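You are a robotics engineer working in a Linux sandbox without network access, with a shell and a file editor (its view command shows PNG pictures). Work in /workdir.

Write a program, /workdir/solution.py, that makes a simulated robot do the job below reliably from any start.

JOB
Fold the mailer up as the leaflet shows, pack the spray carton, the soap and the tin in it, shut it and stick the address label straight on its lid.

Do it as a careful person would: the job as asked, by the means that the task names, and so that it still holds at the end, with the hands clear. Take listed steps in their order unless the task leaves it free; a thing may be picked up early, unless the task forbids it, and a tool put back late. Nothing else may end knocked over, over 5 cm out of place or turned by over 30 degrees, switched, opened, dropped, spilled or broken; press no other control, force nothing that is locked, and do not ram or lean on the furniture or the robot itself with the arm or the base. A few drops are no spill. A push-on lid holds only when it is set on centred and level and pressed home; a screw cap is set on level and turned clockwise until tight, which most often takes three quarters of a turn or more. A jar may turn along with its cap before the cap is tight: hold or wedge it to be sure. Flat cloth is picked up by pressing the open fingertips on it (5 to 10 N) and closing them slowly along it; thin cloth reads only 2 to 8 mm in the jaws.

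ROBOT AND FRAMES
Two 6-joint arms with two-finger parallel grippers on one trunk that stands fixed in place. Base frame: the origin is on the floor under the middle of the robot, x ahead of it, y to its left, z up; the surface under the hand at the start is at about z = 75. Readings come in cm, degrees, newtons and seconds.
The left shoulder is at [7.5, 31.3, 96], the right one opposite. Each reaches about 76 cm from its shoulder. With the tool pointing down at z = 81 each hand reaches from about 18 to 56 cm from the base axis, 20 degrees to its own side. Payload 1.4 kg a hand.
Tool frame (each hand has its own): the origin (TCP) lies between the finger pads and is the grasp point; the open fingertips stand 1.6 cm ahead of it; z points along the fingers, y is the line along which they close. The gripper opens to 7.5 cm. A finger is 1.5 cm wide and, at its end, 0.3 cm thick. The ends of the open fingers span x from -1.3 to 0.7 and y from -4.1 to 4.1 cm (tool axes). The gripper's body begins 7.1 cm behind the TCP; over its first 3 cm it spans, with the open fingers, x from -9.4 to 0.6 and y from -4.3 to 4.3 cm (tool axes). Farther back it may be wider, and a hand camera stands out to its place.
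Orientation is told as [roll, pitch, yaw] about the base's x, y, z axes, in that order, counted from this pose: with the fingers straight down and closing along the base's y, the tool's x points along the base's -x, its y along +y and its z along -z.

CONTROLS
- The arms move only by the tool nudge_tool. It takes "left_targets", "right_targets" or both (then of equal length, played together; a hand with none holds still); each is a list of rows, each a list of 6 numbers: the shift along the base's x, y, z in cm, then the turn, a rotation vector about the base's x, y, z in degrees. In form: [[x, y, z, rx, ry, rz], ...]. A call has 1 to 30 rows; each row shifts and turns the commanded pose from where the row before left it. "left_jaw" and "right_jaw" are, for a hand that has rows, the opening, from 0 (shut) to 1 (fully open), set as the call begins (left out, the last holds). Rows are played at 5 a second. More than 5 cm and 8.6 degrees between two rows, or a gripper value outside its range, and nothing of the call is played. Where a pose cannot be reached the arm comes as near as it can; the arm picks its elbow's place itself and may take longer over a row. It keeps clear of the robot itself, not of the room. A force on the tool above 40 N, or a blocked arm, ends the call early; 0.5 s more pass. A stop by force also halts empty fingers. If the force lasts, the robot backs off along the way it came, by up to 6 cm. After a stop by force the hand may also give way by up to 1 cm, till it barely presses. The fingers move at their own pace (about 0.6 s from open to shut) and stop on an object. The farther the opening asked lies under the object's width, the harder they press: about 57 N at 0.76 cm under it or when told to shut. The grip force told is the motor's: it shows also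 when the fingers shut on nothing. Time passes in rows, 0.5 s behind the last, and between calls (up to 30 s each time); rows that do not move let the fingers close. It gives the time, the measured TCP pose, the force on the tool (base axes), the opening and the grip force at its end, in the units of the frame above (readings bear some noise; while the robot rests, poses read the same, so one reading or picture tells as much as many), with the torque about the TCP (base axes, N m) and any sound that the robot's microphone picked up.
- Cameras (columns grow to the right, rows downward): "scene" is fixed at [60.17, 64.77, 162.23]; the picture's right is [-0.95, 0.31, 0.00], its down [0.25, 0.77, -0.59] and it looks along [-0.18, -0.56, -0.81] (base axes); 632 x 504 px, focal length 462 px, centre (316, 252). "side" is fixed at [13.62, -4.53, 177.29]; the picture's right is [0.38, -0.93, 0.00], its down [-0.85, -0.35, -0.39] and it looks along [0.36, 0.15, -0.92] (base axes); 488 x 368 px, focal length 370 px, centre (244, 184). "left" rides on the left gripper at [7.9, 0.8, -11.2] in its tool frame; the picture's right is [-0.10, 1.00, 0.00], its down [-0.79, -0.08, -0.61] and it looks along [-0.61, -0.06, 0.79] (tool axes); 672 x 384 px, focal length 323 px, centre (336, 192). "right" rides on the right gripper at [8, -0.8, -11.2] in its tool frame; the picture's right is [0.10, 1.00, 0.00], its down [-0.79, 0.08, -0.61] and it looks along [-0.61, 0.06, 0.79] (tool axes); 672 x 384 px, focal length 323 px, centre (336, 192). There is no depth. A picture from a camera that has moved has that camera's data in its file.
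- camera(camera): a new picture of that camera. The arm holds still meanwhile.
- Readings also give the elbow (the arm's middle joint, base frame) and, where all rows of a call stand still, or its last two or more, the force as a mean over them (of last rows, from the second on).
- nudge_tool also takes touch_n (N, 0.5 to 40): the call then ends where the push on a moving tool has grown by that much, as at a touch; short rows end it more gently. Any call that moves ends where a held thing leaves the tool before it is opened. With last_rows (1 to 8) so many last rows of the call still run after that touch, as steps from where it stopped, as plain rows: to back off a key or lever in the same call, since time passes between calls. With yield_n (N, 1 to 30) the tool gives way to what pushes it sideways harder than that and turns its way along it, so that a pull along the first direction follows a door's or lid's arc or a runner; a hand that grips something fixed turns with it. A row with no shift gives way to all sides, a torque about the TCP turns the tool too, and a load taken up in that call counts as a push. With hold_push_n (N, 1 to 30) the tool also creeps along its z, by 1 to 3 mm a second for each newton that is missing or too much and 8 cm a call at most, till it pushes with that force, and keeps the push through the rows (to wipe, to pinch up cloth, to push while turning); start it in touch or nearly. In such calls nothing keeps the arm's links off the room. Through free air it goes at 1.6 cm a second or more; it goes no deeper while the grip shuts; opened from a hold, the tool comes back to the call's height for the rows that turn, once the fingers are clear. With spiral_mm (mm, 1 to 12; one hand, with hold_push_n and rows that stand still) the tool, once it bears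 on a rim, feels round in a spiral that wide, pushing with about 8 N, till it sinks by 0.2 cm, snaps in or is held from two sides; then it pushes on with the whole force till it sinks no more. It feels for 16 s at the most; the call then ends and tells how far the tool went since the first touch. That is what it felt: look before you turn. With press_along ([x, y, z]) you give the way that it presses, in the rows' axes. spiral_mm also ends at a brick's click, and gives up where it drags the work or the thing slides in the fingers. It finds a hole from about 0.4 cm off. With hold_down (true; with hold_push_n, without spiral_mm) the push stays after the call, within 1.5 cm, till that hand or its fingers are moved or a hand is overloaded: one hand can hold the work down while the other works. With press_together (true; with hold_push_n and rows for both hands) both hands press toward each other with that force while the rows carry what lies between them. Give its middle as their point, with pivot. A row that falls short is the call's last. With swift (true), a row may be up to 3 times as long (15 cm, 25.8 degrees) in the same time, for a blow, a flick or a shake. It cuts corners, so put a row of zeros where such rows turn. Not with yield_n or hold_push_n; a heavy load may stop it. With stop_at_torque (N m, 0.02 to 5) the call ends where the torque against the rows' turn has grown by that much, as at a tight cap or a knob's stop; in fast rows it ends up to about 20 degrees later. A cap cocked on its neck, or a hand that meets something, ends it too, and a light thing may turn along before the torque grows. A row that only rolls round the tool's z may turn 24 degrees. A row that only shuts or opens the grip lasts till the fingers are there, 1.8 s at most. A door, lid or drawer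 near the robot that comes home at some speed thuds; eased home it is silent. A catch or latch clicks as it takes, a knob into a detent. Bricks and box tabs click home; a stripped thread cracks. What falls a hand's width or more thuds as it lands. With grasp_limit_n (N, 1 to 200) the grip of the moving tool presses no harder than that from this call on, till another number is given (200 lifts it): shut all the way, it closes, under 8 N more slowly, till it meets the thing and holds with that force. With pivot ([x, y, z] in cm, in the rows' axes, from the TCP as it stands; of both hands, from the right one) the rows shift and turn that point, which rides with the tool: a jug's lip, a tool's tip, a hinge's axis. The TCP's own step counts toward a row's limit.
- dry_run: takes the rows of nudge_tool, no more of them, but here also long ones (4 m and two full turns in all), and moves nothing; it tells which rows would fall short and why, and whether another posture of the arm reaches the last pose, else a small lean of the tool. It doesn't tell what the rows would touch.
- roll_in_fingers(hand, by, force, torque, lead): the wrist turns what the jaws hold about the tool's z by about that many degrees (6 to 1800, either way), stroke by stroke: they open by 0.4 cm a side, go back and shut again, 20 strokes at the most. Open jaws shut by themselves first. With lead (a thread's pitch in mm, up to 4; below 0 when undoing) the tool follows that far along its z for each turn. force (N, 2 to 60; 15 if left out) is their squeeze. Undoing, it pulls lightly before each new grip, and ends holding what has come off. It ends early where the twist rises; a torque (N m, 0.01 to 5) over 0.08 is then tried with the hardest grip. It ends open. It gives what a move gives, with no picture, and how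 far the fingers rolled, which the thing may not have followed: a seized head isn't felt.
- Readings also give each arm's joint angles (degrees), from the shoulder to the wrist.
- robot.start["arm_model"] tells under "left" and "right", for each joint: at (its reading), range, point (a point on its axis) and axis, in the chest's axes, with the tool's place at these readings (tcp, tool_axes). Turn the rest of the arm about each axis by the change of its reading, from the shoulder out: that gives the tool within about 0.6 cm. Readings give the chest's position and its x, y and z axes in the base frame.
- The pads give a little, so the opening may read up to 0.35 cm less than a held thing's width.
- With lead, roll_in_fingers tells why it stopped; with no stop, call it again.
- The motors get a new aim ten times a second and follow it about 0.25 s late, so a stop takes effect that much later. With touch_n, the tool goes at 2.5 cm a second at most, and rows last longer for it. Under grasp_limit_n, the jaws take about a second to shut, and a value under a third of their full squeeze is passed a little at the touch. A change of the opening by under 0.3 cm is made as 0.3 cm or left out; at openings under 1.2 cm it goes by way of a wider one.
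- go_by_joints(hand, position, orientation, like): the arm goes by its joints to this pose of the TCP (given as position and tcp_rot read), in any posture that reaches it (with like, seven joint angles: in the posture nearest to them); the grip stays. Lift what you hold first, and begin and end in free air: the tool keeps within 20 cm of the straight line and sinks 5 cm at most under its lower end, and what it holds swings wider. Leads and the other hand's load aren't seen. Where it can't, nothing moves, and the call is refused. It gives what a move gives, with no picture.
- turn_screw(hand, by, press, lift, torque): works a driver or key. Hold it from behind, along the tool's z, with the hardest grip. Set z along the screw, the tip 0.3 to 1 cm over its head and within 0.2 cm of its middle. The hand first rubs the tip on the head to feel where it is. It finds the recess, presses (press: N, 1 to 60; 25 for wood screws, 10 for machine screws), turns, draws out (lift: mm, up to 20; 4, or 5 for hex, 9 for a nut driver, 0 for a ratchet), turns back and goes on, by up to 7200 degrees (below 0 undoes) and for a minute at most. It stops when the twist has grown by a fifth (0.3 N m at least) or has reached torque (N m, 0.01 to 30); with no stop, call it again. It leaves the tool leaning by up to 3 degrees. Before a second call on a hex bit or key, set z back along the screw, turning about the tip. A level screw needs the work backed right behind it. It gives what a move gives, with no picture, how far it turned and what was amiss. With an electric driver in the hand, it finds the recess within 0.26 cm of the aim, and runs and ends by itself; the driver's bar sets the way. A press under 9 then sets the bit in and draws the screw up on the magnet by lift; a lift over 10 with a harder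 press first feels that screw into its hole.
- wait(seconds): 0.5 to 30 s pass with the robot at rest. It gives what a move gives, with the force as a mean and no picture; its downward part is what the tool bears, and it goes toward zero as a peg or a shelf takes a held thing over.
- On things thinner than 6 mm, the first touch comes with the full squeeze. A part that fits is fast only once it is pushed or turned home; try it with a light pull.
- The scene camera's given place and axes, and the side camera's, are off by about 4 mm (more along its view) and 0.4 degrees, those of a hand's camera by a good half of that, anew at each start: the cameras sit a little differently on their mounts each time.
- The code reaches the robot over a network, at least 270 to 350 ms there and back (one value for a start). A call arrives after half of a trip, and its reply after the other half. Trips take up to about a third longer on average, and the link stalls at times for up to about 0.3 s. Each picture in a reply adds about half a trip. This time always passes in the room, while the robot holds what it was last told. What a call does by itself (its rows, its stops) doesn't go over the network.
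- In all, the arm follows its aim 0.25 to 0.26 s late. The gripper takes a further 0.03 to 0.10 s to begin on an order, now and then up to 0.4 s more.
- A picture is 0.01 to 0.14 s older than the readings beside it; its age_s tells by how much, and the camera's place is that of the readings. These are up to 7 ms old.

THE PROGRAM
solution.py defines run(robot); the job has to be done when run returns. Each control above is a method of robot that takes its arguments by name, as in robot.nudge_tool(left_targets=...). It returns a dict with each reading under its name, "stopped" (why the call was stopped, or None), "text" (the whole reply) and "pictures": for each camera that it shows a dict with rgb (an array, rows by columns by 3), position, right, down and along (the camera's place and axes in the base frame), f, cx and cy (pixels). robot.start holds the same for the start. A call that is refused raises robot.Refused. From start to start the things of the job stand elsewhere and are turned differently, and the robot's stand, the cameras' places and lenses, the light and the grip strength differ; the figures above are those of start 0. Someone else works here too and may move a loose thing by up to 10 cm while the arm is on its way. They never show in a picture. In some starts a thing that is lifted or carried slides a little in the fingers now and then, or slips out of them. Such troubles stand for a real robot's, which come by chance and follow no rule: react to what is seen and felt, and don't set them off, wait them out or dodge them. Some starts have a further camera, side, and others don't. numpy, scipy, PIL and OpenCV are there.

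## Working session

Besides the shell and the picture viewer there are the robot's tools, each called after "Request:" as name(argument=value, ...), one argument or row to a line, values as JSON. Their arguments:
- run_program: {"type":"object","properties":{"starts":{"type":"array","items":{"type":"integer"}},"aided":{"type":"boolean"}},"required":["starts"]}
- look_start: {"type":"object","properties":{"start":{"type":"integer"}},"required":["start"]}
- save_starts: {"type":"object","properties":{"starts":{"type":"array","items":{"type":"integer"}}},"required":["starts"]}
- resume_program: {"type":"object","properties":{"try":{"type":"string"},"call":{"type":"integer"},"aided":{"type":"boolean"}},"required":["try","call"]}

Start 0 reads:
t: 0.0
left_position: [23.88, 48.88, 96.39]
left_tcp_rot: [0.8, 0.1, 0.3]
left_wrist_force: [0.1, 0.0, 1.1]
left_moment: [0.05, -0.01, -0.01]
left_finger_gap: 7.5
left_grip_force: 0.1
left_joint angles: [-39.9, 4.1, 0.0, 104.1, 71.4, 90.7, -39.6]
left_elbow: [9.01, 32.49, 122.3]
right_position: [26.45, -5.97, 96.56]
right_tcp_rot: [-0.6, 0.4, 0.3]
right_wrist_force: [1.0, -0.4, -0.3]
right_moment: [-0.04, -0.02, -0.01]
right_finger_gap: 7.5
right_grip_force: 0.0
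right_joint angles: [44.1, 16.9, 0.0, 88.4, 75.4, 90.2, 43.8]
right_elbow: [12.92, -23.3, 121.3]
chest position: [0.01, -0.0, 95.99]
chest axes: [[1.0, -0.0004, 0.0], [0.0004, 1.0, 0.0], [0.0, 0.0, 1.0]]
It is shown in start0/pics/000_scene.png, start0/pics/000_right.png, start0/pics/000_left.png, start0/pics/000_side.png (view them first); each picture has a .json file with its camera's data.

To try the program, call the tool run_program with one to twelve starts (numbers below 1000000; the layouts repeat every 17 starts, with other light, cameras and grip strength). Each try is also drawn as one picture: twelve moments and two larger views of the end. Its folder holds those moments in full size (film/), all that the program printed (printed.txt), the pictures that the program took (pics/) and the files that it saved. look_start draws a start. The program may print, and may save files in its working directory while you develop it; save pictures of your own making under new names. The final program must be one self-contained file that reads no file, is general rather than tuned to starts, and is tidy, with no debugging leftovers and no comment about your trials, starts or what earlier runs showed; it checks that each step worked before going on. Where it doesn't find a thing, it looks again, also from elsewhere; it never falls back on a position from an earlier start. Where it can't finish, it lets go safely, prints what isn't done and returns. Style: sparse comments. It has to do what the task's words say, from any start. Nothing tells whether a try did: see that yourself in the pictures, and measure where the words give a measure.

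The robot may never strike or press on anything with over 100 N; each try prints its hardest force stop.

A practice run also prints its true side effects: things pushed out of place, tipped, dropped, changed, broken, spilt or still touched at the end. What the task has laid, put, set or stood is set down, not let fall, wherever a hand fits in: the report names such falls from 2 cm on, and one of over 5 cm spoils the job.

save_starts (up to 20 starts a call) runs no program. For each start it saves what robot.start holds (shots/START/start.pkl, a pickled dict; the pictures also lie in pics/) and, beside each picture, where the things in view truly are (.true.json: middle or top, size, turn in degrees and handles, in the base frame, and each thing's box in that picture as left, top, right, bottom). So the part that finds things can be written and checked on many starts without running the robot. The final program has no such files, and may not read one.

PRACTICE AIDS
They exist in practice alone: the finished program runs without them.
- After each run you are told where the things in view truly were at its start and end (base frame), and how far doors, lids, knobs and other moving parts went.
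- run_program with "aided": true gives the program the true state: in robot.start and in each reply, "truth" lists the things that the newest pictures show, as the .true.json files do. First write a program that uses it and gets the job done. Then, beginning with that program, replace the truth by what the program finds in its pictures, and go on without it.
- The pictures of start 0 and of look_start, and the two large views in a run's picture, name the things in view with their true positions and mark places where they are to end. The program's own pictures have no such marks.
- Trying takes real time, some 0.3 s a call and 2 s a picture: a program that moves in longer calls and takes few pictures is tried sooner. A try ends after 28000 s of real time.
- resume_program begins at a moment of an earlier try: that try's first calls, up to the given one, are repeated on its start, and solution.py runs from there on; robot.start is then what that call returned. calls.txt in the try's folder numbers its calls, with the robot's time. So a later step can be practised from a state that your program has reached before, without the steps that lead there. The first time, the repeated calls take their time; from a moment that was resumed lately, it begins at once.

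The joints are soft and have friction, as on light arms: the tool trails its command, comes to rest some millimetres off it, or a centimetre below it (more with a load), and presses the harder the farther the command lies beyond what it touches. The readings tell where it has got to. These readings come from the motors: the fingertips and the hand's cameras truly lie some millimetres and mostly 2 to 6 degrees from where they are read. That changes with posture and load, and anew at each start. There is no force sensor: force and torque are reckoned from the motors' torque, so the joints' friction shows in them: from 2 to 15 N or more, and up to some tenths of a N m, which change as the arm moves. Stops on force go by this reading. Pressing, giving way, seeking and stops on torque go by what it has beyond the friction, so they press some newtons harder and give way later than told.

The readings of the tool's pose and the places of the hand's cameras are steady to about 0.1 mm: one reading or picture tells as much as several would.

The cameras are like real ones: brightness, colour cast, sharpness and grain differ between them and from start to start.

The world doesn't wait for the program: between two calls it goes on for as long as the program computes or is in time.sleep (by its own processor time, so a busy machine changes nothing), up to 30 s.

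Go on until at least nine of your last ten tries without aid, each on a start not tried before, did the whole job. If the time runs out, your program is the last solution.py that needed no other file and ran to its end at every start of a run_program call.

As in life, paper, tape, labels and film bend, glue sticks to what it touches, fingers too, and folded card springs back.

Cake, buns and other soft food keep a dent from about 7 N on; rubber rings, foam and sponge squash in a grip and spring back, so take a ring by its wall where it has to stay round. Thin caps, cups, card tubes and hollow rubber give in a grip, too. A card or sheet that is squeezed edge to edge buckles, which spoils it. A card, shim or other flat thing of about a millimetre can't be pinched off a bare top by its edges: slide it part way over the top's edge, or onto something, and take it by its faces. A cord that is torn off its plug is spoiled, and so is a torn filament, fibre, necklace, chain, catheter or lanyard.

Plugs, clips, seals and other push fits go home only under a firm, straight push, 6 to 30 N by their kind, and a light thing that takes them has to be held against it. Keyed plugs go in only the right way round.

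```bash
cd /workdir; ls -laR . | head -50; nproc; free -g; python3 --version
```

```text
.:
total 16
drwxr-xr-x  4 agent agent 4096 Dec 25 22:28 .
drwxr-xr-x 22 root  root  4096 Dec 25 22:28 ..
drwxr-xr-x  2 agent agent 4096 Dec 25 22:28 pics
drwxr-xr-x  3 agent agent 4096 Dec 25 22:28 start0

./pics:
total 8
drwxr-xr-x 2 agent agent 4096 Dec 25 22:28 .
drwxr-xr-x 4 agent agent 4096 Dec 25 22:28 ..

./start0:
total 12
drwxr-xr-x 3 agent agent 4096 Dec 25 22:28 .
drwxr-xr-x 4 agent agent 4096 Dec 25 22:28 ..
drwxr-xr-x 2 agent agent 4096 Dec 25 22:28 pics

./start0/pics:
total 1552
drwxr-xr-x 2 agent agent   4096 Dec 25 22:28 .
drwxr-xr-x 3 agent agent   4096 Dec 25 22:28 ..
-rw-r--r-- 1 agent agent    197 Jan  1  1970 000_left.json
-rw-r--r-- 1 agent agent 343127 Jan  1  1970 000_left.png
-rw-r--r-- 1 agent agent    196 Jan  1  1970 000_right.json
-rw-r--r-- 1 agent agent 373464 Jan  1  1970 000_right.png
-rw-r--r-- 1 agent agent    194 Jan  1  1970 000_scene.json
-rw-r--r-- 1 agent agent 505022 Jan  1  1970 000_scene.png
-rw-r--r-- 1 agent agent    195 Jan  1  1970 000_side.json
-rw-r--r-- 1 agent agent 334998 Jan  1  1970 000_side.png
2
               total        used        free      shared  buff/cache   available
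Mem:               3           0           3           0           0           3
Swap:              0           0           0
Python 3.13.15
```

View /workdir/start0/pics/000_scene.png

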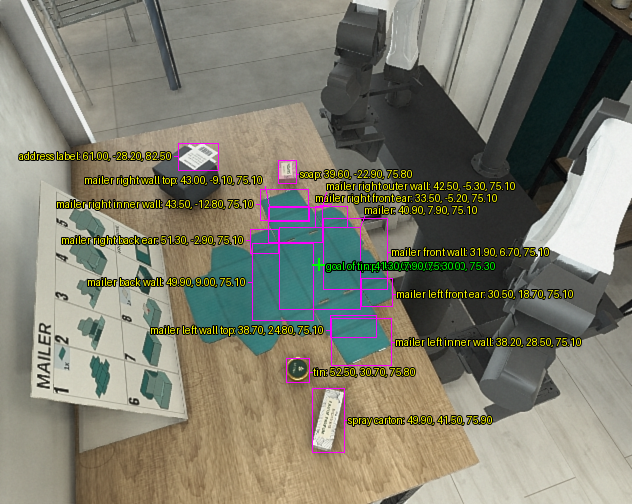

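View /workdir/start0/pics/000_right.png

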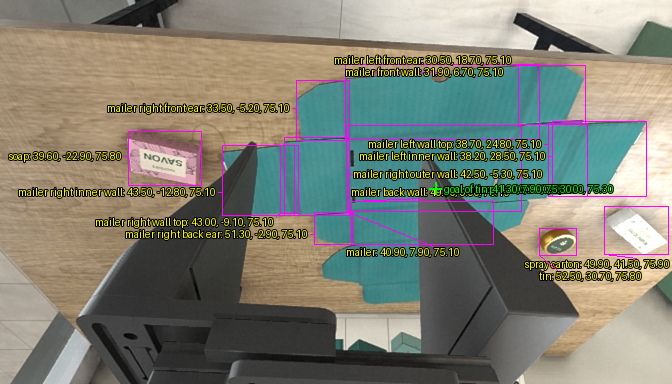

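View /workdir/start0/pics/000_left.png

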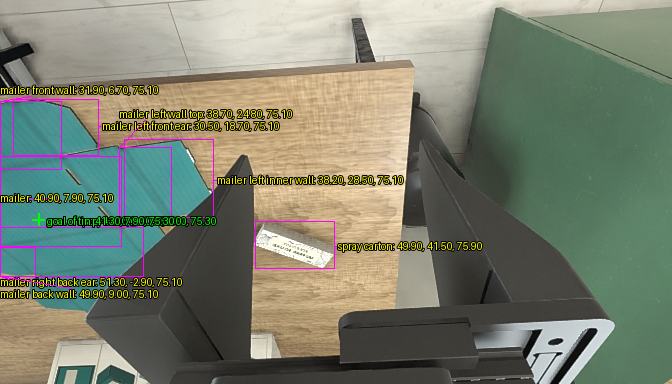

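View /workdir/start0/pics/000_side.png

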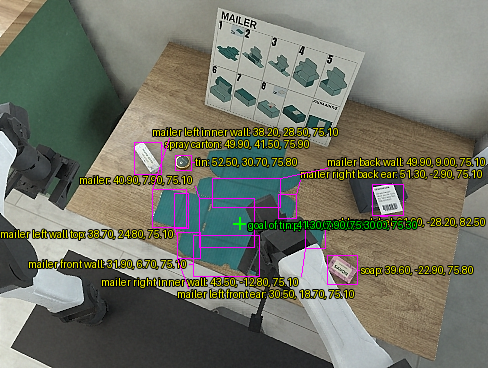

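Request:
save_starts(
  starts=[0,1,2,3,4,5,6,7,8,9,10,11,12,13,14,15,16],
)

```text
shots/0: start.pkl, pics/000_scene.true.json, pics/000_right.true.json, pics/000_left.true.json, pics/000_side.true.json
shots/1: start.pkl, pics/000_scene.true.json, pics/000_right.true.json, pics/000_left.true.json, pics/000_side.true.json
shots/2: start.pkl, pics/000_scene.true.json, pics/000_right.true.json, pics/000_left.true.json, pics/000_side.true.json
shots/3: start.pkl, pics/000_scene.true.json, pics/000_right.true.json, pics/000_left.true.json, pics/000_side.true.json
shots/4: start.pkl, pics/000_scene.true.json, pics/000_right.true.json, pics/000_left.true.json, pics/000_side.true.json
shots/5: start.pkl, pics/000_scene.true.json, pics/000_right.true.json, pics/000_left.true.json, pics/000_side.true.json
shots/6: start.pkl, pics/000_scene.true.json, pics/000_right.true.json, pics/000_left.true.json, pics/000_side.true.json
shots/7: start.pkl, pics/000_scene.true.json, pics/000_right.true.json, pics/000_left.true.json, pics/000_side.true.json
shots/8: start.pkl, pics/000_scene.true.json, pics/000_right.true.json, pics/000_left.true.json, pics/000_side.true.json
shots/9: start.pkl, pics/000_scene.true.json, pics/000_right.true.json, pics/000_left.true.json, pics/000_side.true.json
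shots/10: start.pkl, pics/000_scene.true.json, pics/000_right.true.json, pics/000_left.true.json, pics/000_side.true.json
shots/11: start.pkl, pics/000_scene.true.json, pics/000_right.true.json, pics/000_left.true.json, pics/000_side.true.json
shots/12: start.pkl, pics/000_scene.true.json, pics/000_right.true.json, pics/000_left.true.json, pics/000_side.true.json
shots/13: start.pkl, pics/000_scene.true.json, pics/000_right.true.json, pics/000_left.true.json, pics/000_side.true.json
shots/14: start.pkl, pics/000_scene.true.json, pics/000_right.true.json, pics/000_left.true.json, pics/000_side.true.json
shots/15: start.pkl, pics/000_scene.true.json, pics/000_right.true.json, pics/000_left.true.json, pics/000_side.true.json
shots/16: start.pkl, pics/000_scene.true.json, pics/000_right.true.json, pics/000_left.true.json, pics/000_side.true.json
```

```bash
cd /workdir; ls -R shots/0; cat shots/0/pics/000_scene.true.json; echo; cat shots/0/pics/000_scene.json; python3 -c "
import pickle
d=pickle.load(open('shots/0/start.pkl','rb'))
for k,v in d.items():
    if k=='pictures':
        for c,p in v.items(): print(c,{a:(b if a!='rgb' else b.shape) for a,b in p.items()})
    else: print(k,':',v)
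"
```

```text
shots/0:
pics
start.pkl

shots/0/pics:
000_left.json
000_left.png
000_left.true.json
000_right.json
000_right.png
000_right.true.json
000_scene.json
000_scene.png
000_scene.true.json
000_side.json
000_side.png
000_side.true.json
{"time_s": 0.0, "things": [{"name": "mailer", "centre": [40.9, 7.9, 75.1], "size": [19.6, 11.3, 0.3], "yaw": -83.0, "tilt": 0, "foot_top_z": [75.0, 75.3], "box": [279, 227, 360, 309]}, {"name": "spray carton", "centre": [49.9, 41.5, 75.9], "size": [10.5, 3.4, 1.8], "yaw": 58.0, "tilt": 0, "foot_top_z": [75.0, 76.8], "box": [312, 388, 344, 452]}, {"name": "mailer inside", "top": [41.3, 7.9, 75.3], "size": [15.2, 8.6], "yaw": -83.0}, {"name": "soap", "centre": [39.6, -22.9, 75.8], "size": [7.0, 4.6, 1.7], "yaw": -104.0, "tilt": 0, "foot_top_z": [75.0, 76.7], "box": [278, 160, 296, 183]}, {"name": "tin", "centre": [52.5, 30.7, 75.8], "size": [4.6, 4.6, 1.6], "yaw": 67.0, "tilt": 0, "foot_top_z": [75.0, 76.6], "box": [286, 358, 309, 382]}, {"name": "address label", "centre": [61.0, -28.2, 82.5], "size": [6.0, 8.0, 0.0], "yaw": -57.0, "tilt": 0, "foot_top_z": [82.5, 82.6], "box": [178, 143, 218, 170]}, {"name": "mailer right front ear", "centre": [33.5, -5.2, 75.1], "handles": [[34.1, -7.0, 75.1]], "moves": "turns", "axis": [-0.99, -0.13, 0.0], "pivot": [33.0, -2.7, 75.1], "now": -0.0, "shut_open": [90.0, 0.0], "box": [315, 206, 347, 227]}, {"name": "mailer front wall", "centre": [31.9, 6.7, 75.1], "moves": "turns", "axis": [-0.13, 0.99, 0.0], "pivot": [35.3, 7.2, 75.1], "now": 0.0, "shut_open": [90.0, 0.0], "box": [323, 218, 387, 289]}, {"name": "mailer right outer wall", "centre": [42.5, -5.3, 75.1], "moves": "turns", "axis": [-0.99, -0.13, 0.0], "pivot": [42.1, -1.9, 75.1], "now": -0.0, "shut_open": [90.0, 0.0], "box": [268, 207, 322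, 242]}, {"name": "mailer right wall top", "centre": [43.0, -9.1, 75.1], "moves": "turns", "axis": [-0.99, -0.13, 0.0], "pivot": [43.0, -8.7, 75.1], "now": 0.0, "shut_open": [90.0, 0.0], "box": [269, 206, 309, 221]}, {"name": "mailer right inner wall", "centre": [43.5, -12.8, 75.1], "handles": [[43.8, -15.4, 75.1]], "moves": "turns", "axis": [-0.99, -0.13, 0.0], "pivot": [43.1, -9.4, 75.1], "now": 0.0, "shut_open": [90.0, 0.0], "box": [260, 189, 308, 220]}, {"name": "mailer left front ear", "centre": [30.5, 18.7, 75.1], "handles": [[30.6, 20.6, 75.1]], "moves": "turns", "axis": [0.99, 0.13, 0.0], "pivot": [30.6, 16.1, 75.1], "now": -0.0, "shut_open": [90.0, 0.0], "box": [361, 278, 392, 306]}, {"name": "mailer left inner wall", "centre": [38.2, 28.5, 75.1], "handles": [[37.9, 31.1, 75.1]], "moves": "turns", "axis": [0.99, 0.13, 0.0], "pivot": [38.7, 25.2, 75.1], "now": 0.0, "shut_open": [90.0, 0.0], "box": [331, 318, 391, 365]}, {"name": "mailer right back ear", "centre": [51.3, -2.9, 75.1], "handles": [[51.1, -4.9, 75.1]], "moves": "turns", "axis": [-0.99, -0.13, 0.0], "pivot": [51.2, -0.4, 75.1], "now": 0.0, "shut_open": [90.0, 0.0], "box": [250, 229, 278, 253]}, {"name": "mailer back wall", "centre": [49.9, 9.0, 75.1], "moves": "turns", "axis": [0.13, -0.99, 0.0], "pivot": [46.5, 8.6, 75.1], "now": -0.0, "shut_open": [90.0, 0.0], "box": [252, 243, 313, 320]}, {"name": "mailer left wall top", "centre": [38.7, 24.8, 75.1], "moves": "turns", "axis": [0.99, 0.13, 0.0], "pivot": [38.7, 24.5, 75.1], "now": 0.0, "shut_open": [90.0, 0.0], "box": [330, 315, 376, 337]}]}
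{"position": [60.17, 64.77, 162.23], "right": [-0.9514, 0.3079, 0.0], "down": [0.2489, 0.7692, -0.5885], "along": [-0.1812, -0.5599, -0.8085], "f": 462.5, "cx": 316.0, "cy": 252.0, "age_s": 0.1}stopped : None
text : t: 0.0
left_position: [23.88, 48.88, 96.39]
left_tcp_rot: [0.8, 0.1, 0.3]
left_wrist_force: [0.1, 0.0, 1.1]
left_moment: [0.05, -0.01, -0.01]
left_finger_gap: 7.5
left_grip_force: 0.1
left_joint angles: [-39.9, 4.1, 0.0, 104.1, 71.4, 90.7, -39.6]
left_elbow: [9.01, 32.49, 122.3]
right_position: [26.45, -5.97, 96.56]
right_tcp_rot: [-0.6, 0.4, 0.3]
right_wrist_force: [1.0, -0.4, -0.3]
right_moment: [-0.04, -0.02, -0.01]
right_finger_gap: 7.5
right_grip_force: 0.0
right_joint angles: [44.1, 16.9, 0.0, 88.4, 75.4, 90.2, 43.8]
right_elbow: [12.92, -23.3, 121.3]
chest position: [0.01, -0.0, 95.99]
chest axes: [[1.0, -0.0004, 0.0], [0.0004, 1.0, 0.0], [0.0, 0.0, 1.0]]
t : 0.0
left_position : [23.88, 48.88, 96.39]
left_tcp_rot : [0.8, 0.1, 0.3]
left_wrist_force : [0.1, 0.0, 1.1]
left_moment : [0.05, -0.01, -0.01]
left_finger_gap : 7.5
left_grip_force : 0.1
left_joint angles : [-39.9, 4.1, 0.0, 104.1, 71.4, 90.7, -39.6]
left_elbow : [9.01, 32.49, 122.3]
right_position : [26.45, -5.97, 96.56]
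right_tcp_rot : [-0.6, 0.4, 0.3]
right_wrist_force : [1.0, -0.4, -0.3]
right_moment : [-0.04, -0.02, -0.01]
right_finger_gap : 7.5
right_grip_force : 0.0
right_joint angles : [44.1, 16.9, 0.0, 88.4, 75.4, 90.2, 43.8]
right_elbow : [12.92, -23.3, 121.3]
chest position : [0.01, -0.0, 95.99]
chest axes : [[1.0, -0.0004, 0.0], [0.0004, 1.0, 0.0], [0.0, 0.0, 1.0]]
scene {'position': array([ 60.17,  64.77, 162.23]), 'right': array([-0.9514,  0.3079,  0.    ]), 'down': array([ 0.2489,  0.7692, -0.5885]), 'along': array([-0.1812, -0.5599, -0.8085]), 'f': 462.5, 'cx': 316.0, 'cy': 252.0, 'age_s': 0.1, 'rgb': (504, 632, 3)}
right {'position': array([ 18.59,  -6.67, 107.81]), 'right': array([-0.1033,  0.9946, -0.0112]), 'down': array([0.7905, 0.0888, 0.6061]), 'along': array([ 0.6038,  0.0537, -0.7954]), 'f': 322.9, 'cx': 336.0, 'cy': 192.0, 'age_s': 0.09, 'rgb': (384, 672, 3)}
left {'position': array([ 15.85,  49.49, 107.64]), 'right': array([0.0924, 0.9956, 0.0133]), 'down': array([ 0.7884, -0.0813,  0.6098]), 'along': array([ 0.6082, -0.0458, -0.7924]), 'f': 322.9, 'cx': 336.0, 'cy': 192.0, 'age_s': 0.081, 'rgb': (384, 672, 3)}
side {'position': array([ 13.62,  -4.53, 177.29]), 'right': array([ 0.3759, -0.9266,  0.    ]), 'down': array([-0.8547, -0.3468, -0.3863]), 'along': array([ 0.358 ,  0.1452, -0.9224]), 'f': 369.8, 'cx': 244.0, 'cy': 184.0, 'age_s': 0.103, 'rgb': (368, 488, 3)}
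arm_model : {'left': {'at': [-39.91, 4.09, 0.0, 104.1, 71.37, 90.71, -39.6], 'range': [[-148.0, 173.0], [-88.0, 118.0], [0.0, 0.0], [2.0, 175.0], [-88.0, 88.0], [2.0, 178.0], [-118.0, 118.0]], 'point': [[6.0, 30.0, -4.09], [7.54, 31.28, 0.0], [7.54, 31.28, 0.0], [8.98, 32.49, 26.33], [28.27, 48.62, 24.39], [31.34, 51.2, 17.02], [28.3, 48.71, 13.46]], 'axis': [[0.0, 0.0, -1.0], [-0.6416, 0.7671, 0.0], [0.0, 0.0, 0.0], [-0.6416, 0.7671, 0.0], [-0.6416, 0.7671, 0.0], [0.767, 0.6415, 0.0077], [0.002, -0.0144, 0.9999]], 'slides': [False, False, False, False, False, False, False], 'tcp': [23.88, 48.88, 0.37], 'tool_axes': [[-1.0, -0.0054, 0.0019], [-0.0053, 0.9999, 0.0144], [-0.002, 0.0144, -0.9999]]}, 'right': {'at': [44.14, 16.93, 0.0, 88.38, 75.37, 90.17, 43.8], 'range': [[-148.0, 173.0], [-88.0, 118.0], [0.0, 0.0], [2.0, 175.0], [-88.0, 88.0], [2.0, 178.0], [-118.0, 118.0]], 'point': [[6.0, -30.0, -4.09], [7.43, -28.61, 0.0], [7.43, -28.61, 0.0], [12.95, -23.25, 25.26], [31.05, -5.69, 24.57], [33.82, -3.0, 17.12], [30.96, -5.79, 13.64]], 'axis': [[0.0, 0.0, 1.0], [-0.6964, 0.7177, 0.0], [0.0, 0.0, 0.0], [-0.6964, 0.7177, 0.0], [-0.6964, 0.7177, 0.0], [-0.7176, -0.6963, 0.0121], [-0.0065, -0.0106, -0.9999]], 'slides': [False, False, False, False, False, False, False], 'tcp': [26.48, -5.96, 0.57], 'tool_axes': [[-1.0, -0.0059, 0.0066], [-0.0059, 0.9999, -0.0105], [-0.0065, -0.0106, -0.9999]]}}
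```

```bash
cd /workdir; python3 -c "
import json,glob,pickle
for s in range(17):
    d=pickle.load(open(f'shots/{s}/start.pkl','rb'))
    print('==',s,list(d['pictures']),d['left_position'],d['right_position'],d['chest position'], d['pictures']['scene']['position'], d['pictures']['scene']['f'], d['pictures']['scene']['rgb'].shape, d['pictures']['left']['rgb'].shape,d['pictures']['left']['f'])
    seen={}
    for f in sorted(glob.glob(f'shots/{s}/pics/*.true.json')):
        for t in json.load(open(f))['things']:
            seen[t['name']]=t
    for n in ['mailer','mailer inside','spray carton','soap','tin','address label']:
        if n in seen:
            t=seen[n]; print('  ',n,t.get('centre',t.get('top')),t['size'],t['yaw'])
    if s==0: print(list(seen))
    print('    other',[n for n in seen if not n.startswith('mailer') and n not in ('spray carton','soap','tin','address label')])
"
```

```text
== 0 ['scene', 'right', 'left', 'side'] [23.88, 48.88, 96.39] [26.45, -5.97, 96.56] [0.01, -0.0, 95.99] [ 60.17  64.77 162.23] 462.5 (504, 632, 3) (384, 672, 3) 322.9
   mailer [40.9, 7.9, 75.1] [19.6, 11.3, 0.3] -83.0
   mailer inside [41.3, 7.9, 75.3] [15.2, 8.6] -83.0
   spray carton [49.9, 41.5, 75.9] [10.5, 3.4, 1.8] 58.0
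   soap [39.6, -22.9, 75.8] [7.0, 4.6, 1.7] -104.0
   tin [52.5, 30.7, 75.8] [4.6, 4.6, 1.6] 67.0
   address label [61.0, -28.2, 82.5] [6.0, 8.0, 0.0] -57.0
['mailer', 'spray carton', 'mailer inside', 'soap', 'tin', 'address label', 'mailer right front ear', 'mailer front wall', 'mailer right outer wall', 'mailer right wall top', 'mailer right inner wall', 'mailer left front ear', 'mailer left inner wall', 'mailer right back ear', 'mailer back wall', 'mailer left wall top']
    other []
== 1 ['scene', 'right', 'left', 'side'] [31.82, 9.84, 96.66] [29.79, -14.92, 96.63] [0.0, 0.02, 96.01] [  5.73  93.21 162.91] 692.4 (504, 632, 3) (384, 672, 3) 322.9
   mailer [45.6, -1.1, 75.1] [19.6, 11.3, 0.3] -65.0
   mailer inside [46.0, -1.0, 75.3] [15.2, 8.6] -65.0
   spray carton [42.2, 31.2, 75.9] [10.5, 3.4, 1.8] 37.0
   soap [38.9, -32.6, 75.8] [7.0, 4.6, 1.7] -35.0
   tin [64.2, 30.2, 75.8] [4.6, 4.6, 1.6] 52.0
   address label [53.0, -43.1, 82.5] [6.0, 8.0, 0.0] -59.0
    other []
== 2 ['scene', 'right', 'left', 'side'] [35.07, 18.34, 96.63] [27.6, -43.72, 99.42] [0.0, -0.01, 95.99] [ -4.17  79.17 181.63] 692.4 (504, 632, 3) (384, 672, 3) 322.9
   mailer [38.0, 6.1, 75.1] [19.6, 11.3, 0.3] -101.0
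   mailer inside [38.3, 6.0, 75.3] [15.2, 8.6] -101.0
   spray carton [40.7, 38.9, 75.9] [10.5, 3.4, 1.8] 129.0
   soap [42.1, -21.2, 75.8] [7.0, 4.6, 1.7] -112.0
   tin [61.6, 26.3, 75.8] [4.6, 4.6, 1.6] -54.0
   address label [57.0, -27.7, 82.5] [6.0, 8.0, 0.0] -73.0
    other []
== 3 ['scene', 'right', 'left', 'side'] [32.48, 21.91, 96.49] [26.74, -5.98, 96.63] [-0.01, -0.0, 95.99] [ -4.68 108.29 159.17] 692.4 (504, 632, 3) (384, 672, 3) 322.9
   mailer [40.2, 9.3, 75.1] [19.6, 11.3, 0.3] -89.0
   mailer inside [40.6, 9.3, 75.3] [15.2, 8.6] -89.0
   spray carton [42.0, 47.9, 75.9] [10.5, 3.4, 1.8] -149.0
   soap [31.4, -19.2, 75.8] [7.0, 4.6, 1.7] 57.0
   tin [29.3, 31.5, 75.8] [4.6, 4.6, 1.6] 24.0
   address label [54.8, -23.6, 82.5] [6.0, 8.0, 0.0] -67.0
    other []
== 4 ['scene', 'right', 'left', 'side'] [33.92, 24.71, 99.05] [31.86, -10.11, 96.62] [0.0, 0.0, 96.0] [ 19.84  74.49 155.09] 504.5 (504, 632, 3) (384, 672, 3) 322.9
   mailer [32.6, 6.7, 75.1] [19.6, 11.3, 0.3] -93.0
   mailer inside [33.0, 6.7, 75.3] [15.2, 8.6] -93.0
   spray carton [48.4, 46.3, 75.9] [10.5, 3.4, 1.8] 73.0
   soap [35.4, -27.4, 75.8] [7.0, 4.6, 1.7] -124.0
   tin [64.2, 22.0, 75.8] [4.6, 4.6, 1.6] 35.0
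   address label [48.5, -22.6, 82.5] [6.0, 8.0, 0.0] -122.0
    other []
== 5 ['scene', 'right', 'left', 'side'] [20.48, 51.94, 99.03] [26.87, -4.26, 96.63] [0.0, 0.01, 96.0] [ 54.97  74.32 154.94] 443.7 (504, 632, 3) (384, 672, 3) 322.9
   mailer [28.8, 15.5, 75.1] [19.6, 11.3, 0.3] -114.0
   mailer inside [29.2, 15.3, 75.3] [15.2, 8.6] -114.0
   spray carton [38.8, 46.6, 75.9] [10.5, 3.4, 1.8] -67.0
   soap [27.2, -19.9, 75.8] [7.0, 4.6, 1.7] -86.0
   tin [48.7, 30.7, 75.8] [4.6, 4.6, 1.6] 78.0
   address label [35.7, -27.0, 82.5] [6.0, 8.0, 0.0] -96.0
    other ['label feeder']
== 6 ['scene', 'right', 'left', 'side'] [32.68, 22.3, 100.63] [32.15, -9.05, 96.67] [-0.01, 0.0, 95.99] [-22.44 103.03 213.26] 692.4 (504, 632, 3) (384, 672, 3) 322.9
   mailer [27.8, 7.2, 75.1] [19.6, 11.3, 0.3] -88.0
   mailer inside [28.2, 7.2, 75.3] [15.2, 8.6] -88.0
   spray carton [53.5, 29.5, 75.9] [10.5, 3.4, 1.8] 62.0
   soap [31.9, -28.6, 75.8] [7.0, 4.6, 1.7] 1.0
   tin [49.7, 40.5, 75.8] [4.6, 4.6, 1.6] 170.0
   address label [43.6, -26.1, 82.5] [6.0, 8.0, 0.0] -72.0
    other []
== 7 ['scene', 'right', 'left', 'side'] [23.03, 49.97, 96.44] [26.87, -3.85, 96.65] [-0.03, 0.01, 95.98] [ 68.59  75.44 148.06] 478.6 (504, 632, 3) (384, 672, 3) 322.9
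   mailer [36.8, 10.4, 75.1] [19.6, 11.3, 0.3] -85.0
   mailer inside [37.2, 10.5, 75.3] [15.2, 8.6] -85.0
   spray carton [45.6, 42.2, 75.9] [10.5, 3.4, 1.8] -72.0
   soap [35.1, -20.7, 75.8] [7.0, 4.6, 1.7] -83.0
   tin [59.7, 29.3, 75.8] [4.6, 4.6, 1.6] 119.0
   address label [44.9, -27.3, 82.5] [6.0, 8.0, 0.0] -75.0
    other []
== 8 ['scene', 'right', 'left', 'side'] [31.3, 11.34, 96.6] [30.47, -13.34, 96.6] [0.01, 0.01, 96.01] [-27.18  87.18 209.66] 692.4 (504, 632, 3) (384, 672, 3) 322.9
   mailer [35.7, 1.1, 75.1] [19.6, 11.3, 0.3] -94.0
   mailer inside [36.1, 1.1, 75.3] [15.2, 8.6] -94.0
   spray carton [59.0, 26.3, 75.9] [10.5, 3.4, 1.8] 156.0
   soap [39.8, -31.9, 75.8] [7.0, 4.6, 1.7] 88.0
   tin [43.0, 31.1, 75.8] [4.6, 4.6, 1.6] 151.0
   address label [53.4, -26.9, 82.5] [6.0, 8.0, 0.0] -92.0
    other []
== 9 ['scene', 'right', 'left', 'side'] [33.44, 25.65, 96.53] [31.96, -9.14, 96.62] [-0.0, 0.01, 95.98] [  6.51  72.94 150.68] 601.5 (504, 632, 3) (384, 672, 3) 322.9
   mailer [29.5, 8.0, 75.1] [19.6, 11.3, 0.3] -80.0
   mailer inside [29.9, 8.0, 75.3] [15.2, 8.6] -80.0
   spray carton [58.8, 37.4, 75.9] [10.5, 3.4, 1.8] 84.0
   soap [49.3, -11.7, 75.8] [7.0, 4.6, 1.7] -1.0
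   tin [39.8, 35.6, 75.8] [4.6, 4.6, 1.6] -80.0
   address label [39.6, -25.0, 82.5] [6.0, 8.0, 0.0] -122.0
    other []
== 10 ['scene', 'right', 'left', 'side'] [34.53, 19.09, 96.62] [31.8, -9.87, 96.63] [-0.01, 0.0, 96.01] [  9.12  72.13 142.14] 573.2 (504, 632, 3) (384, 672, 3) 322.9
   mailer [29.0, 2.5, 75.1] [19.6, 11.3, 0.3] -112.0
   mailer inside [29.3, 2.4, 75.3] [15.2, 8.6] -112.0
   spray carton [53.5, 31.6, 75.9] [10.5, 3.4, 1.8] 167.0
   soap [21.7, -29.3, 75.8] [7.0, 4.6, 1.7] 73.0
   tin [26.9, 31.8, 75.8] [4.6, 4.6, 1.6] 62.0
   address label [36.8, -28.7, 82.5] [6.0, 8.0, 0.0] -71.0
    other []
== 11 ['scene', 'right', 'left', 'side'] [30.39, 25.03, 98.68] [27.18, -3.21, 96.56] [-0.01, -0.01, 96.0] [ 24.83  83.92 141.98] 672.4 (504, 632, 3) (384, 672, 3) 322.9
   mailer [29.4, 13.2, 75.1] [19.6, 11.3, 0.3] -113.0
   mailer inside [29.7, 13.1, 75.3] [15.2, 8.6] -113.0
   spray carton [47.5, 42.4, 75.9] [10.5, 3.4, 1.8] -138.0
   soap [23.1, -21.0, 75.8] [7.0, 4.6, 1.7] -171.0
   tin [49.0, 27.4, 75.8] [4.6, 4.6, 1.6] -150.0
   address label [37.8, -31.2, 82.5] [6.0, 8.0, 0.0] -90.0
    other []
== 12 ['scene', 'right', 'left', 'side'] [34.7, 18.77, 96.59] [25.36, -9.87, 102.32] [-0.03, -0.01, 96.0] [ 17.78  80.84 137.26] 630.9 (504, 632, 3) (384, 672, 3) 322.9
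   mailer [28.2, 0.6, 75.1] [19.6, 11.3, 0.3] -75.0
   mailer inside [28.6, 0.7, 75.3] [15.2, 8.6] -75.0
   spray carton [36.5, 25.9, 75.9] [10.5, 3.4, 1.8] -23.0
   soap [49.7, -15.4, 75.8] [7.0, 4.6, 1.7] 119.0
   tin [35.9, 42.2, 75.8] [4.6, 4.6, 1.6] 61.0
   address label [35.2, -30.3, 82.5] [6.0, 8.0, 0.0] -102.0
    other []
== 13 ['scene', 'right', 'left', 'side'] [30.26, 14.06, 99.05] [25.26, -47.45, 99.99] [0.01, -0.01, 95.99] [  8.36 -48.15 164.59] 477.0 (504, 632, 3) (384, 672, 3) 322.9
   mailer [43.5, -3.3, 75.1] [19.6, 11.3, 0.3] -96.0
   mailer inside [43.9, -3.3, 75.3] [15.2, 8.6] -96.0
   spray carton [43.5, 29.9, 75.9] [10.5, 3.4, 1.8] -137.0
   soap [67.0, -25.2, 75.8] [7.0, 4.6, 1.7] 6.0
   tin [62.4, 20.8, 75.8] [4.6, 4.6, 1.6] 147.0
   address label [61.2, -37.2, 82.5] [6.0, 8.0, 0.0] -86.0
    other []
== 14 ['scene', 'right', 'left', 'side'] [25.98, 46.38, 100.27] [31.14, -11.81, 96.65] [0.0, -0.01, 96.0] [ 60.93  56.85 163.98] 476.5 (504, 632, 3) (384, 672, 3) 322.9
   mailer [37.9, 2.0, 75.1] [19.6, 11.3, 0.3] -112.0
   mailer inside [38.3, 1.8, 75.3] [15.2, 8.6] -112.0
   spray carton [50.5, 34.7, 75.9] [10.5, 3.4, 1.8] 80.0
   soap [38.9, -32.3, 75.8] [7.0, 4.6, 1.7] 63.0
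   tin [60.3, 27.9, 75.8] [4.6, 4.6, 1.6] -60.0
   address label [54.1, -31.6, 82.5] [6.0, 8.0, 0.0] -74.0
    other []
== 15 ['scene', 'right', 'left', 'side'] [25.39, 9.69, 101.07] [25.36, -47.64, 96.45] [-0.01, 0.01, 95.99] [  6.78 -46.01 172.59] 512.2 (504, 632, 3) (384, 672, 3) 322.9
   mailer [40.2, -4.7, 75.1] [19.6, 11.3, 0.3] -125.0
   mailer inside [40.6, -4.9, 75.3] [15.2, 8.6] -125.0
   spray carton [35.8, 39.7, 75.9] [10.5, 3.4, 1.8] 16.0
   soap [38.8, -31.3, 75.8] [7.0, 4.6, 1.7] -96.0
   tin [61.6, 20.6, 75.8] [4.6, 4.6, 1.6] -180.0
   address label [63.5, -32.9, 82.5] [6.0, 8.0, 0.0] -96.0
    other []
== 16 ['scene', 'right', 'left', 'side'] [30.54, 25.1, 102.82] [26.92, -5.0, 96.61] [0.0, -0.0, 96.0] [  3.1   89.19 136.77] 667.6 (504, 632, 3) (384, 672, 3) 322.9
   mailer [36.9, 9.1, 75.1] [19.6, 11.3, 0.3] -91.0
   mailer inside [37.3, 9.0, 75.3] [15.2, 8.6] -91.0
   spray carton [30.1, 49.3, 75.9] [10.5, 3.4, 1.8] 126.0
   soap [45.5, -19.0, 75.8] [7.0, 4.6, 1.7] -72.0
   tin [46.0, 37.8, 75.8] [4.6, 4.6, 1.6] 163.0
   address label [56.8, -15.0, 82.5] [6.0, 8.0, 0.0] -106.0
    other []
```

```bash
cd /workdir; python3 -c "
import pickle,numpy as np,cv2
from PIL import Image
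ims=[]
for s in range(17):
    d=pickle.load(open(f'shots/{s}/start.pkl','rb'))
    im=d['pictures']['scene']['rgb']
    im=cv2.resize(im,(632,504))
    cv2.putText(im,str(s),(10,30),0,1,(255,0,0),2)
    ims.append(im)
ims.append(ims[0]*0)
for k in range(3):
    a=ims[6*k:6*k+6]
    Image.fromarray(np.vstack([np.hstack(a[:3]),np.hstack(a[3:])])).save(f'/tmp/scenes{k}.png')
"
```

```text
(no output)
```

View /tmp/scenes0.png

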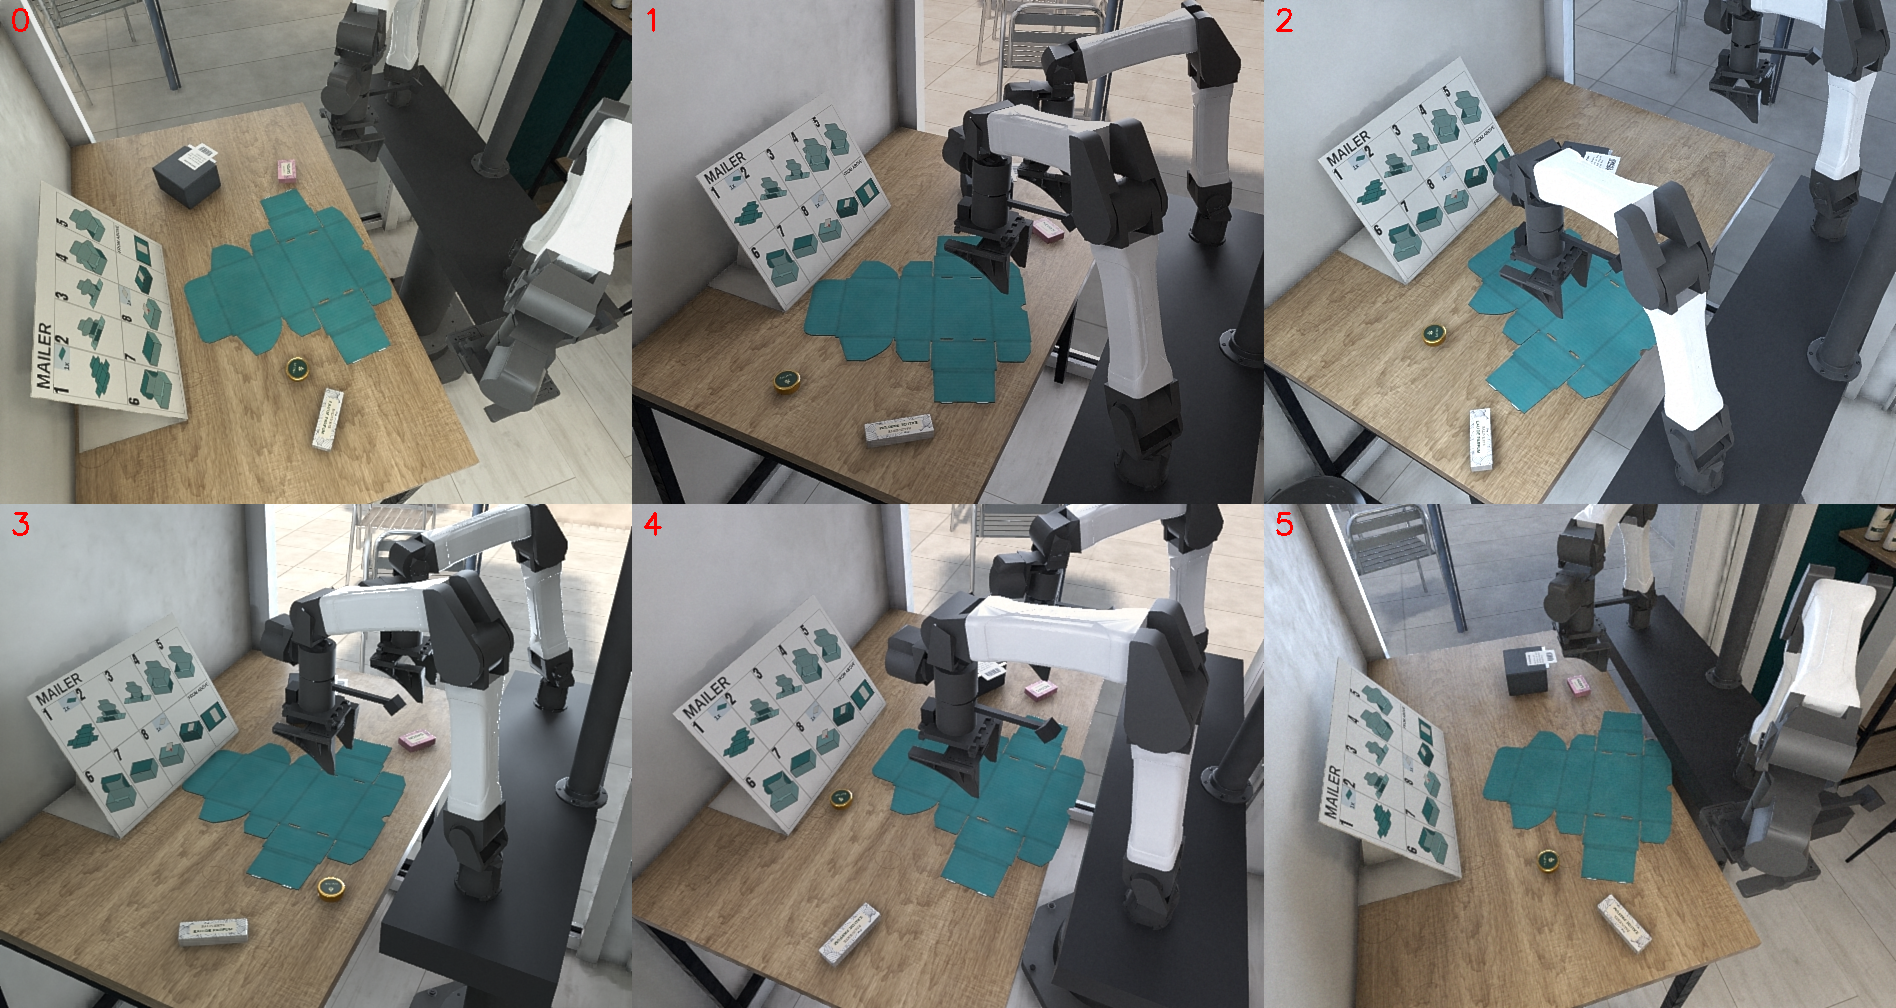

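View /tmp/scenes1.png

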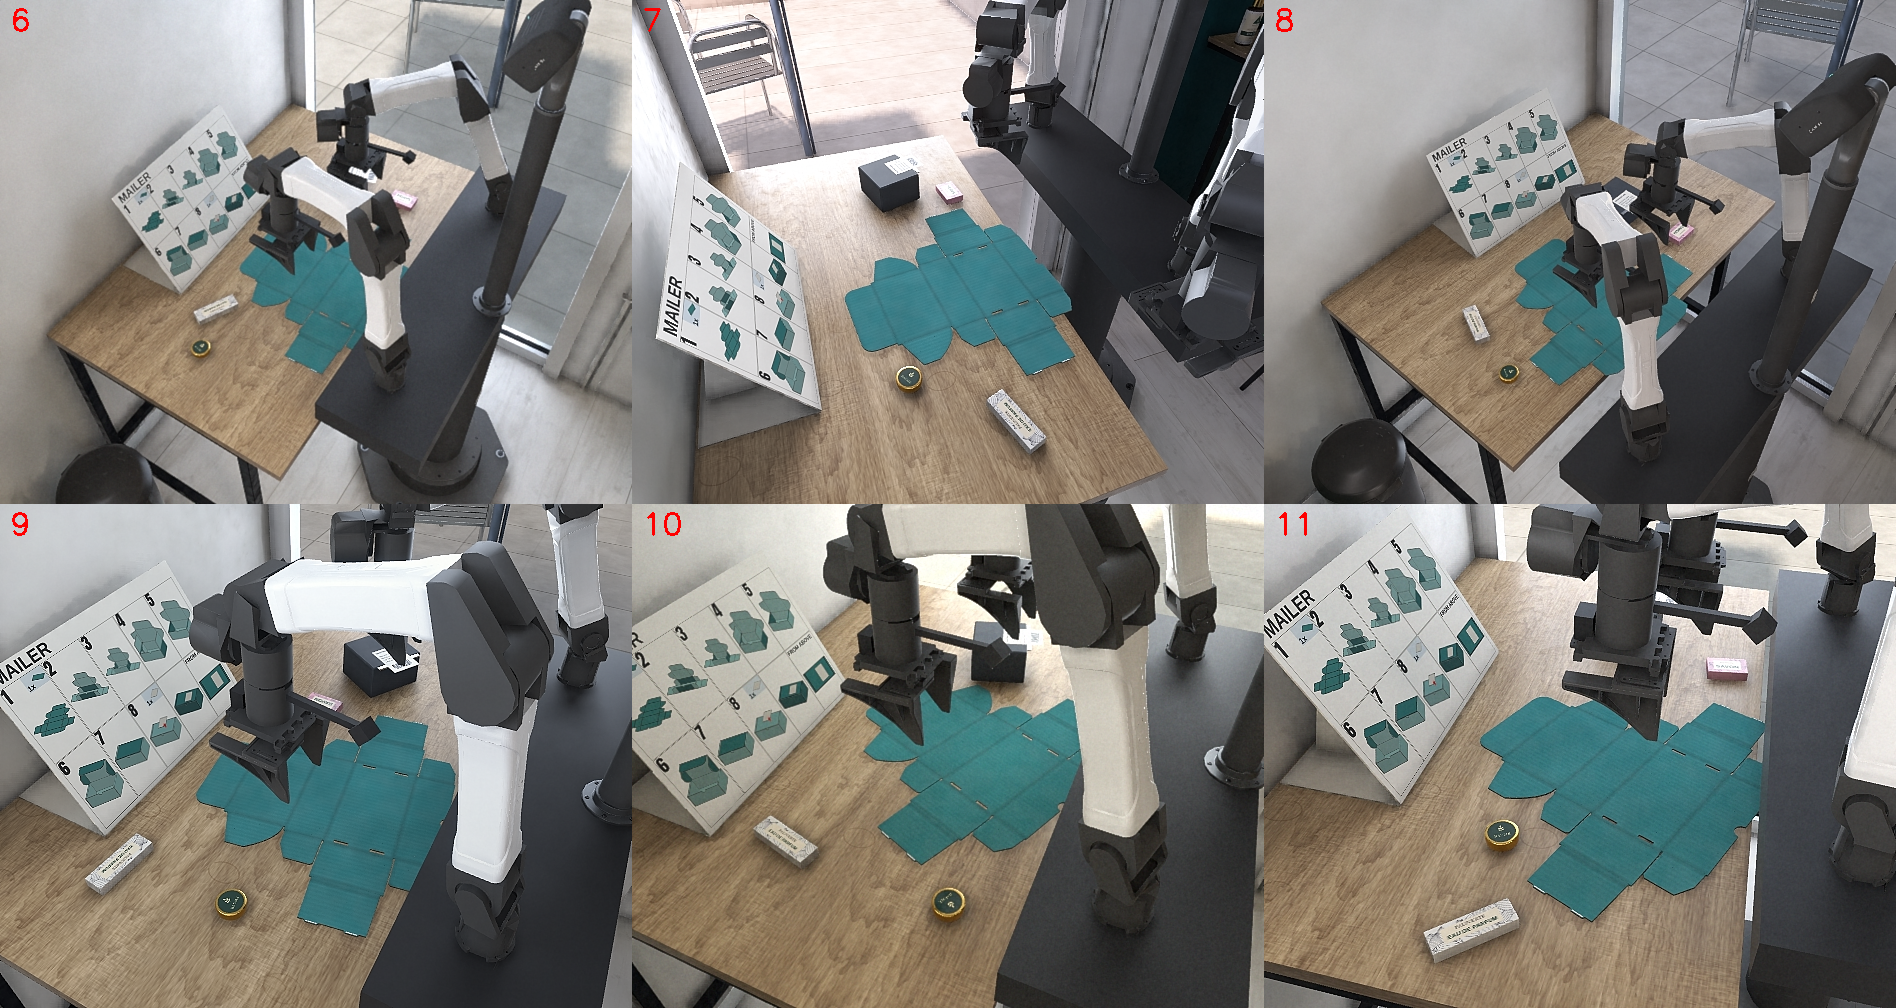

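View /tmp/scenes2.png

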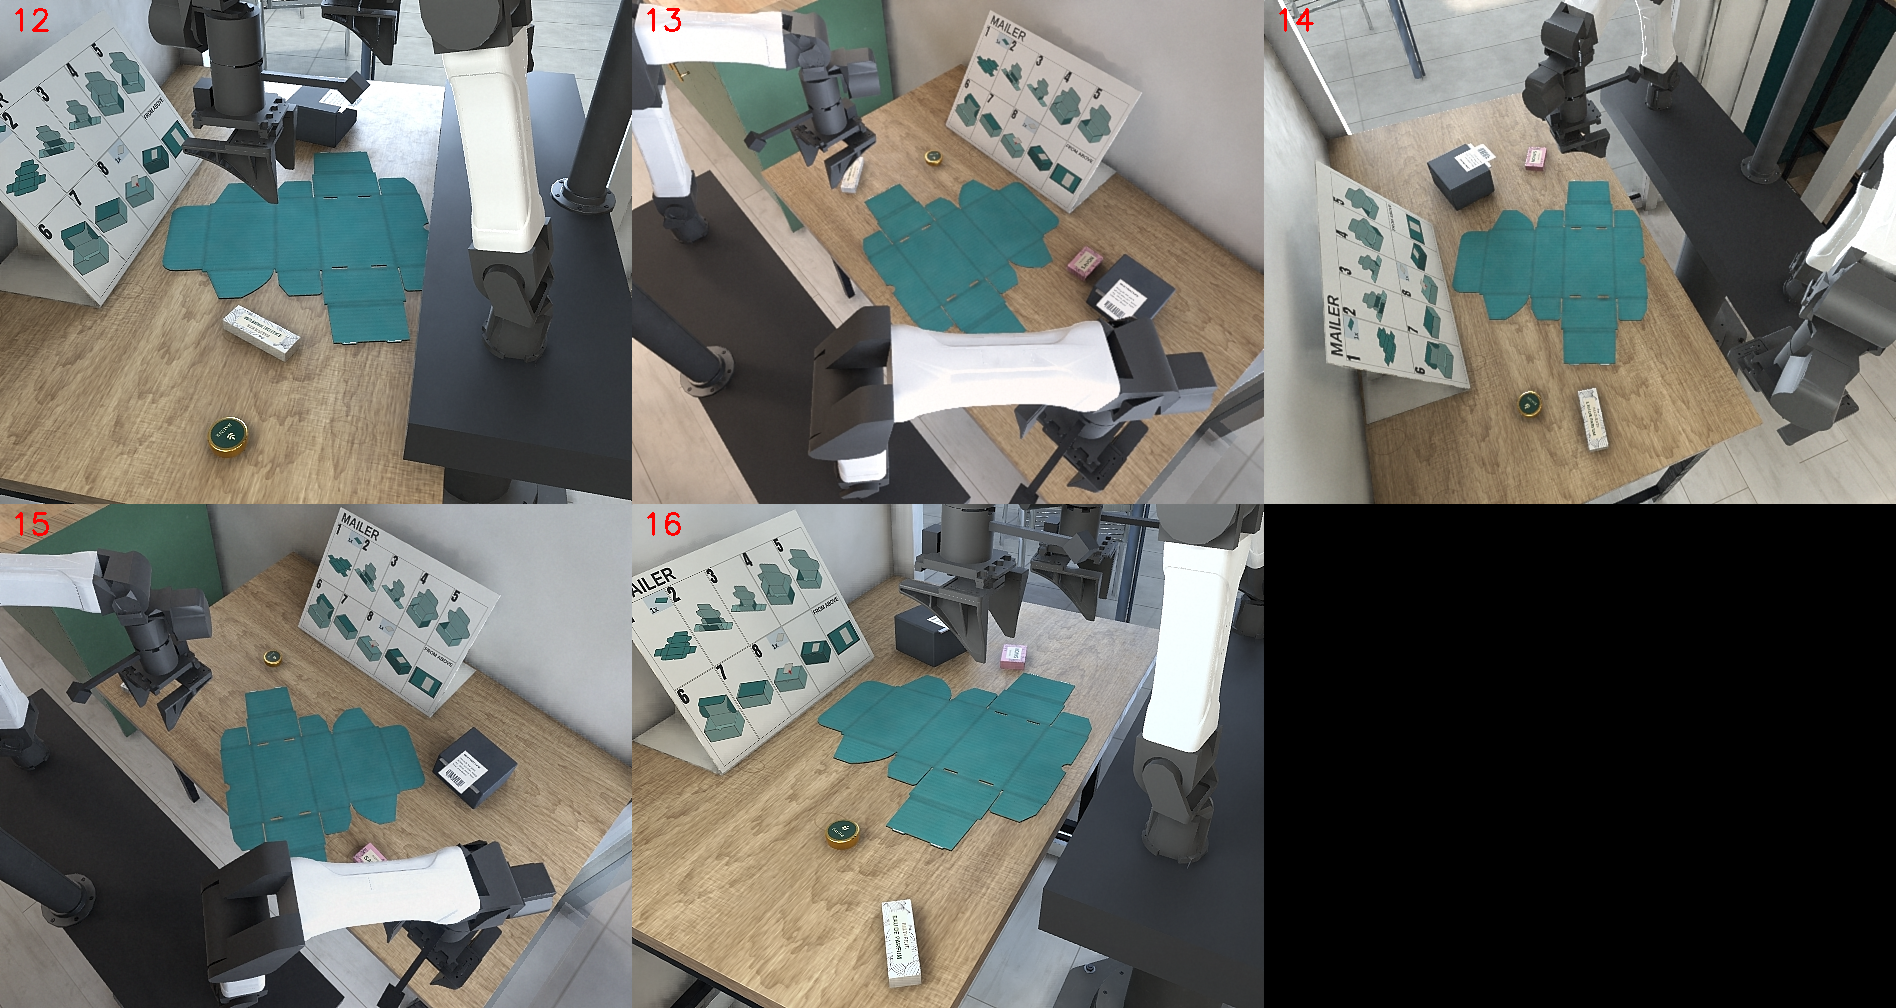

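```bash
cd /workdir; cat > solution.py <<'EOF'
import numpy as np, time
from scipy.spatial.transform import Rotation as Rot
R0=np.diag([-1.,1,-1])
def rot_of(rpy): return Rot.from_euler('xyz',rpy,degrees=True).as_matrix()@R0
def run(robot):
    print([a for a in dir(robot) if not a.startswith('__')])
    st=robot.start
    cmd={h:[np.array(st[h+'_position']),rot_of(st[h+'_tcp_rot'])] for h in('left','right')}
    def move(h,p,R,jaw=None):
        p0,Ra=cmd[h]
        rv=Rot.from_matrix(R@Ra.T).as_rotvec(degrees=True)
        d=np.array(p)-p0
        n=int(max(np.linalg.norm(d)/3,np.linalg.norm(rv)/7))+1
        kw={h+'_targets':[list(d/n)+list(rv/n)]*n}
        if jaw is not None: kw[h+'_jaw']=jaw
        t=time.time()
        r=robot.nudge_tool(**kw)
        cmd[h]=[np.array(p,float),R]
        print(p,time.time()-t,r['text'],list(r['pictures']))
        return r
    move('right',[42,-5,97],rot_of([0,-30,10]))
    r=robot.camera(camera='right'); print(r['text'])
    move('right',[58,0,92],rot_of([0,-30,10]))
    r=robot.camera(camera='right')
    move('right',[62,8,88],rot_of([0,-30,10]))
    r=robot.camera(camera='right')
    move('right',[62,20,88],rot_of([0,-30,10]))
    r=robot.camera(camera='right')
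    r=robot.camera(camera='scene')
    r=robot.camera(camera='side')
EOF
```

```text
(no output)
```

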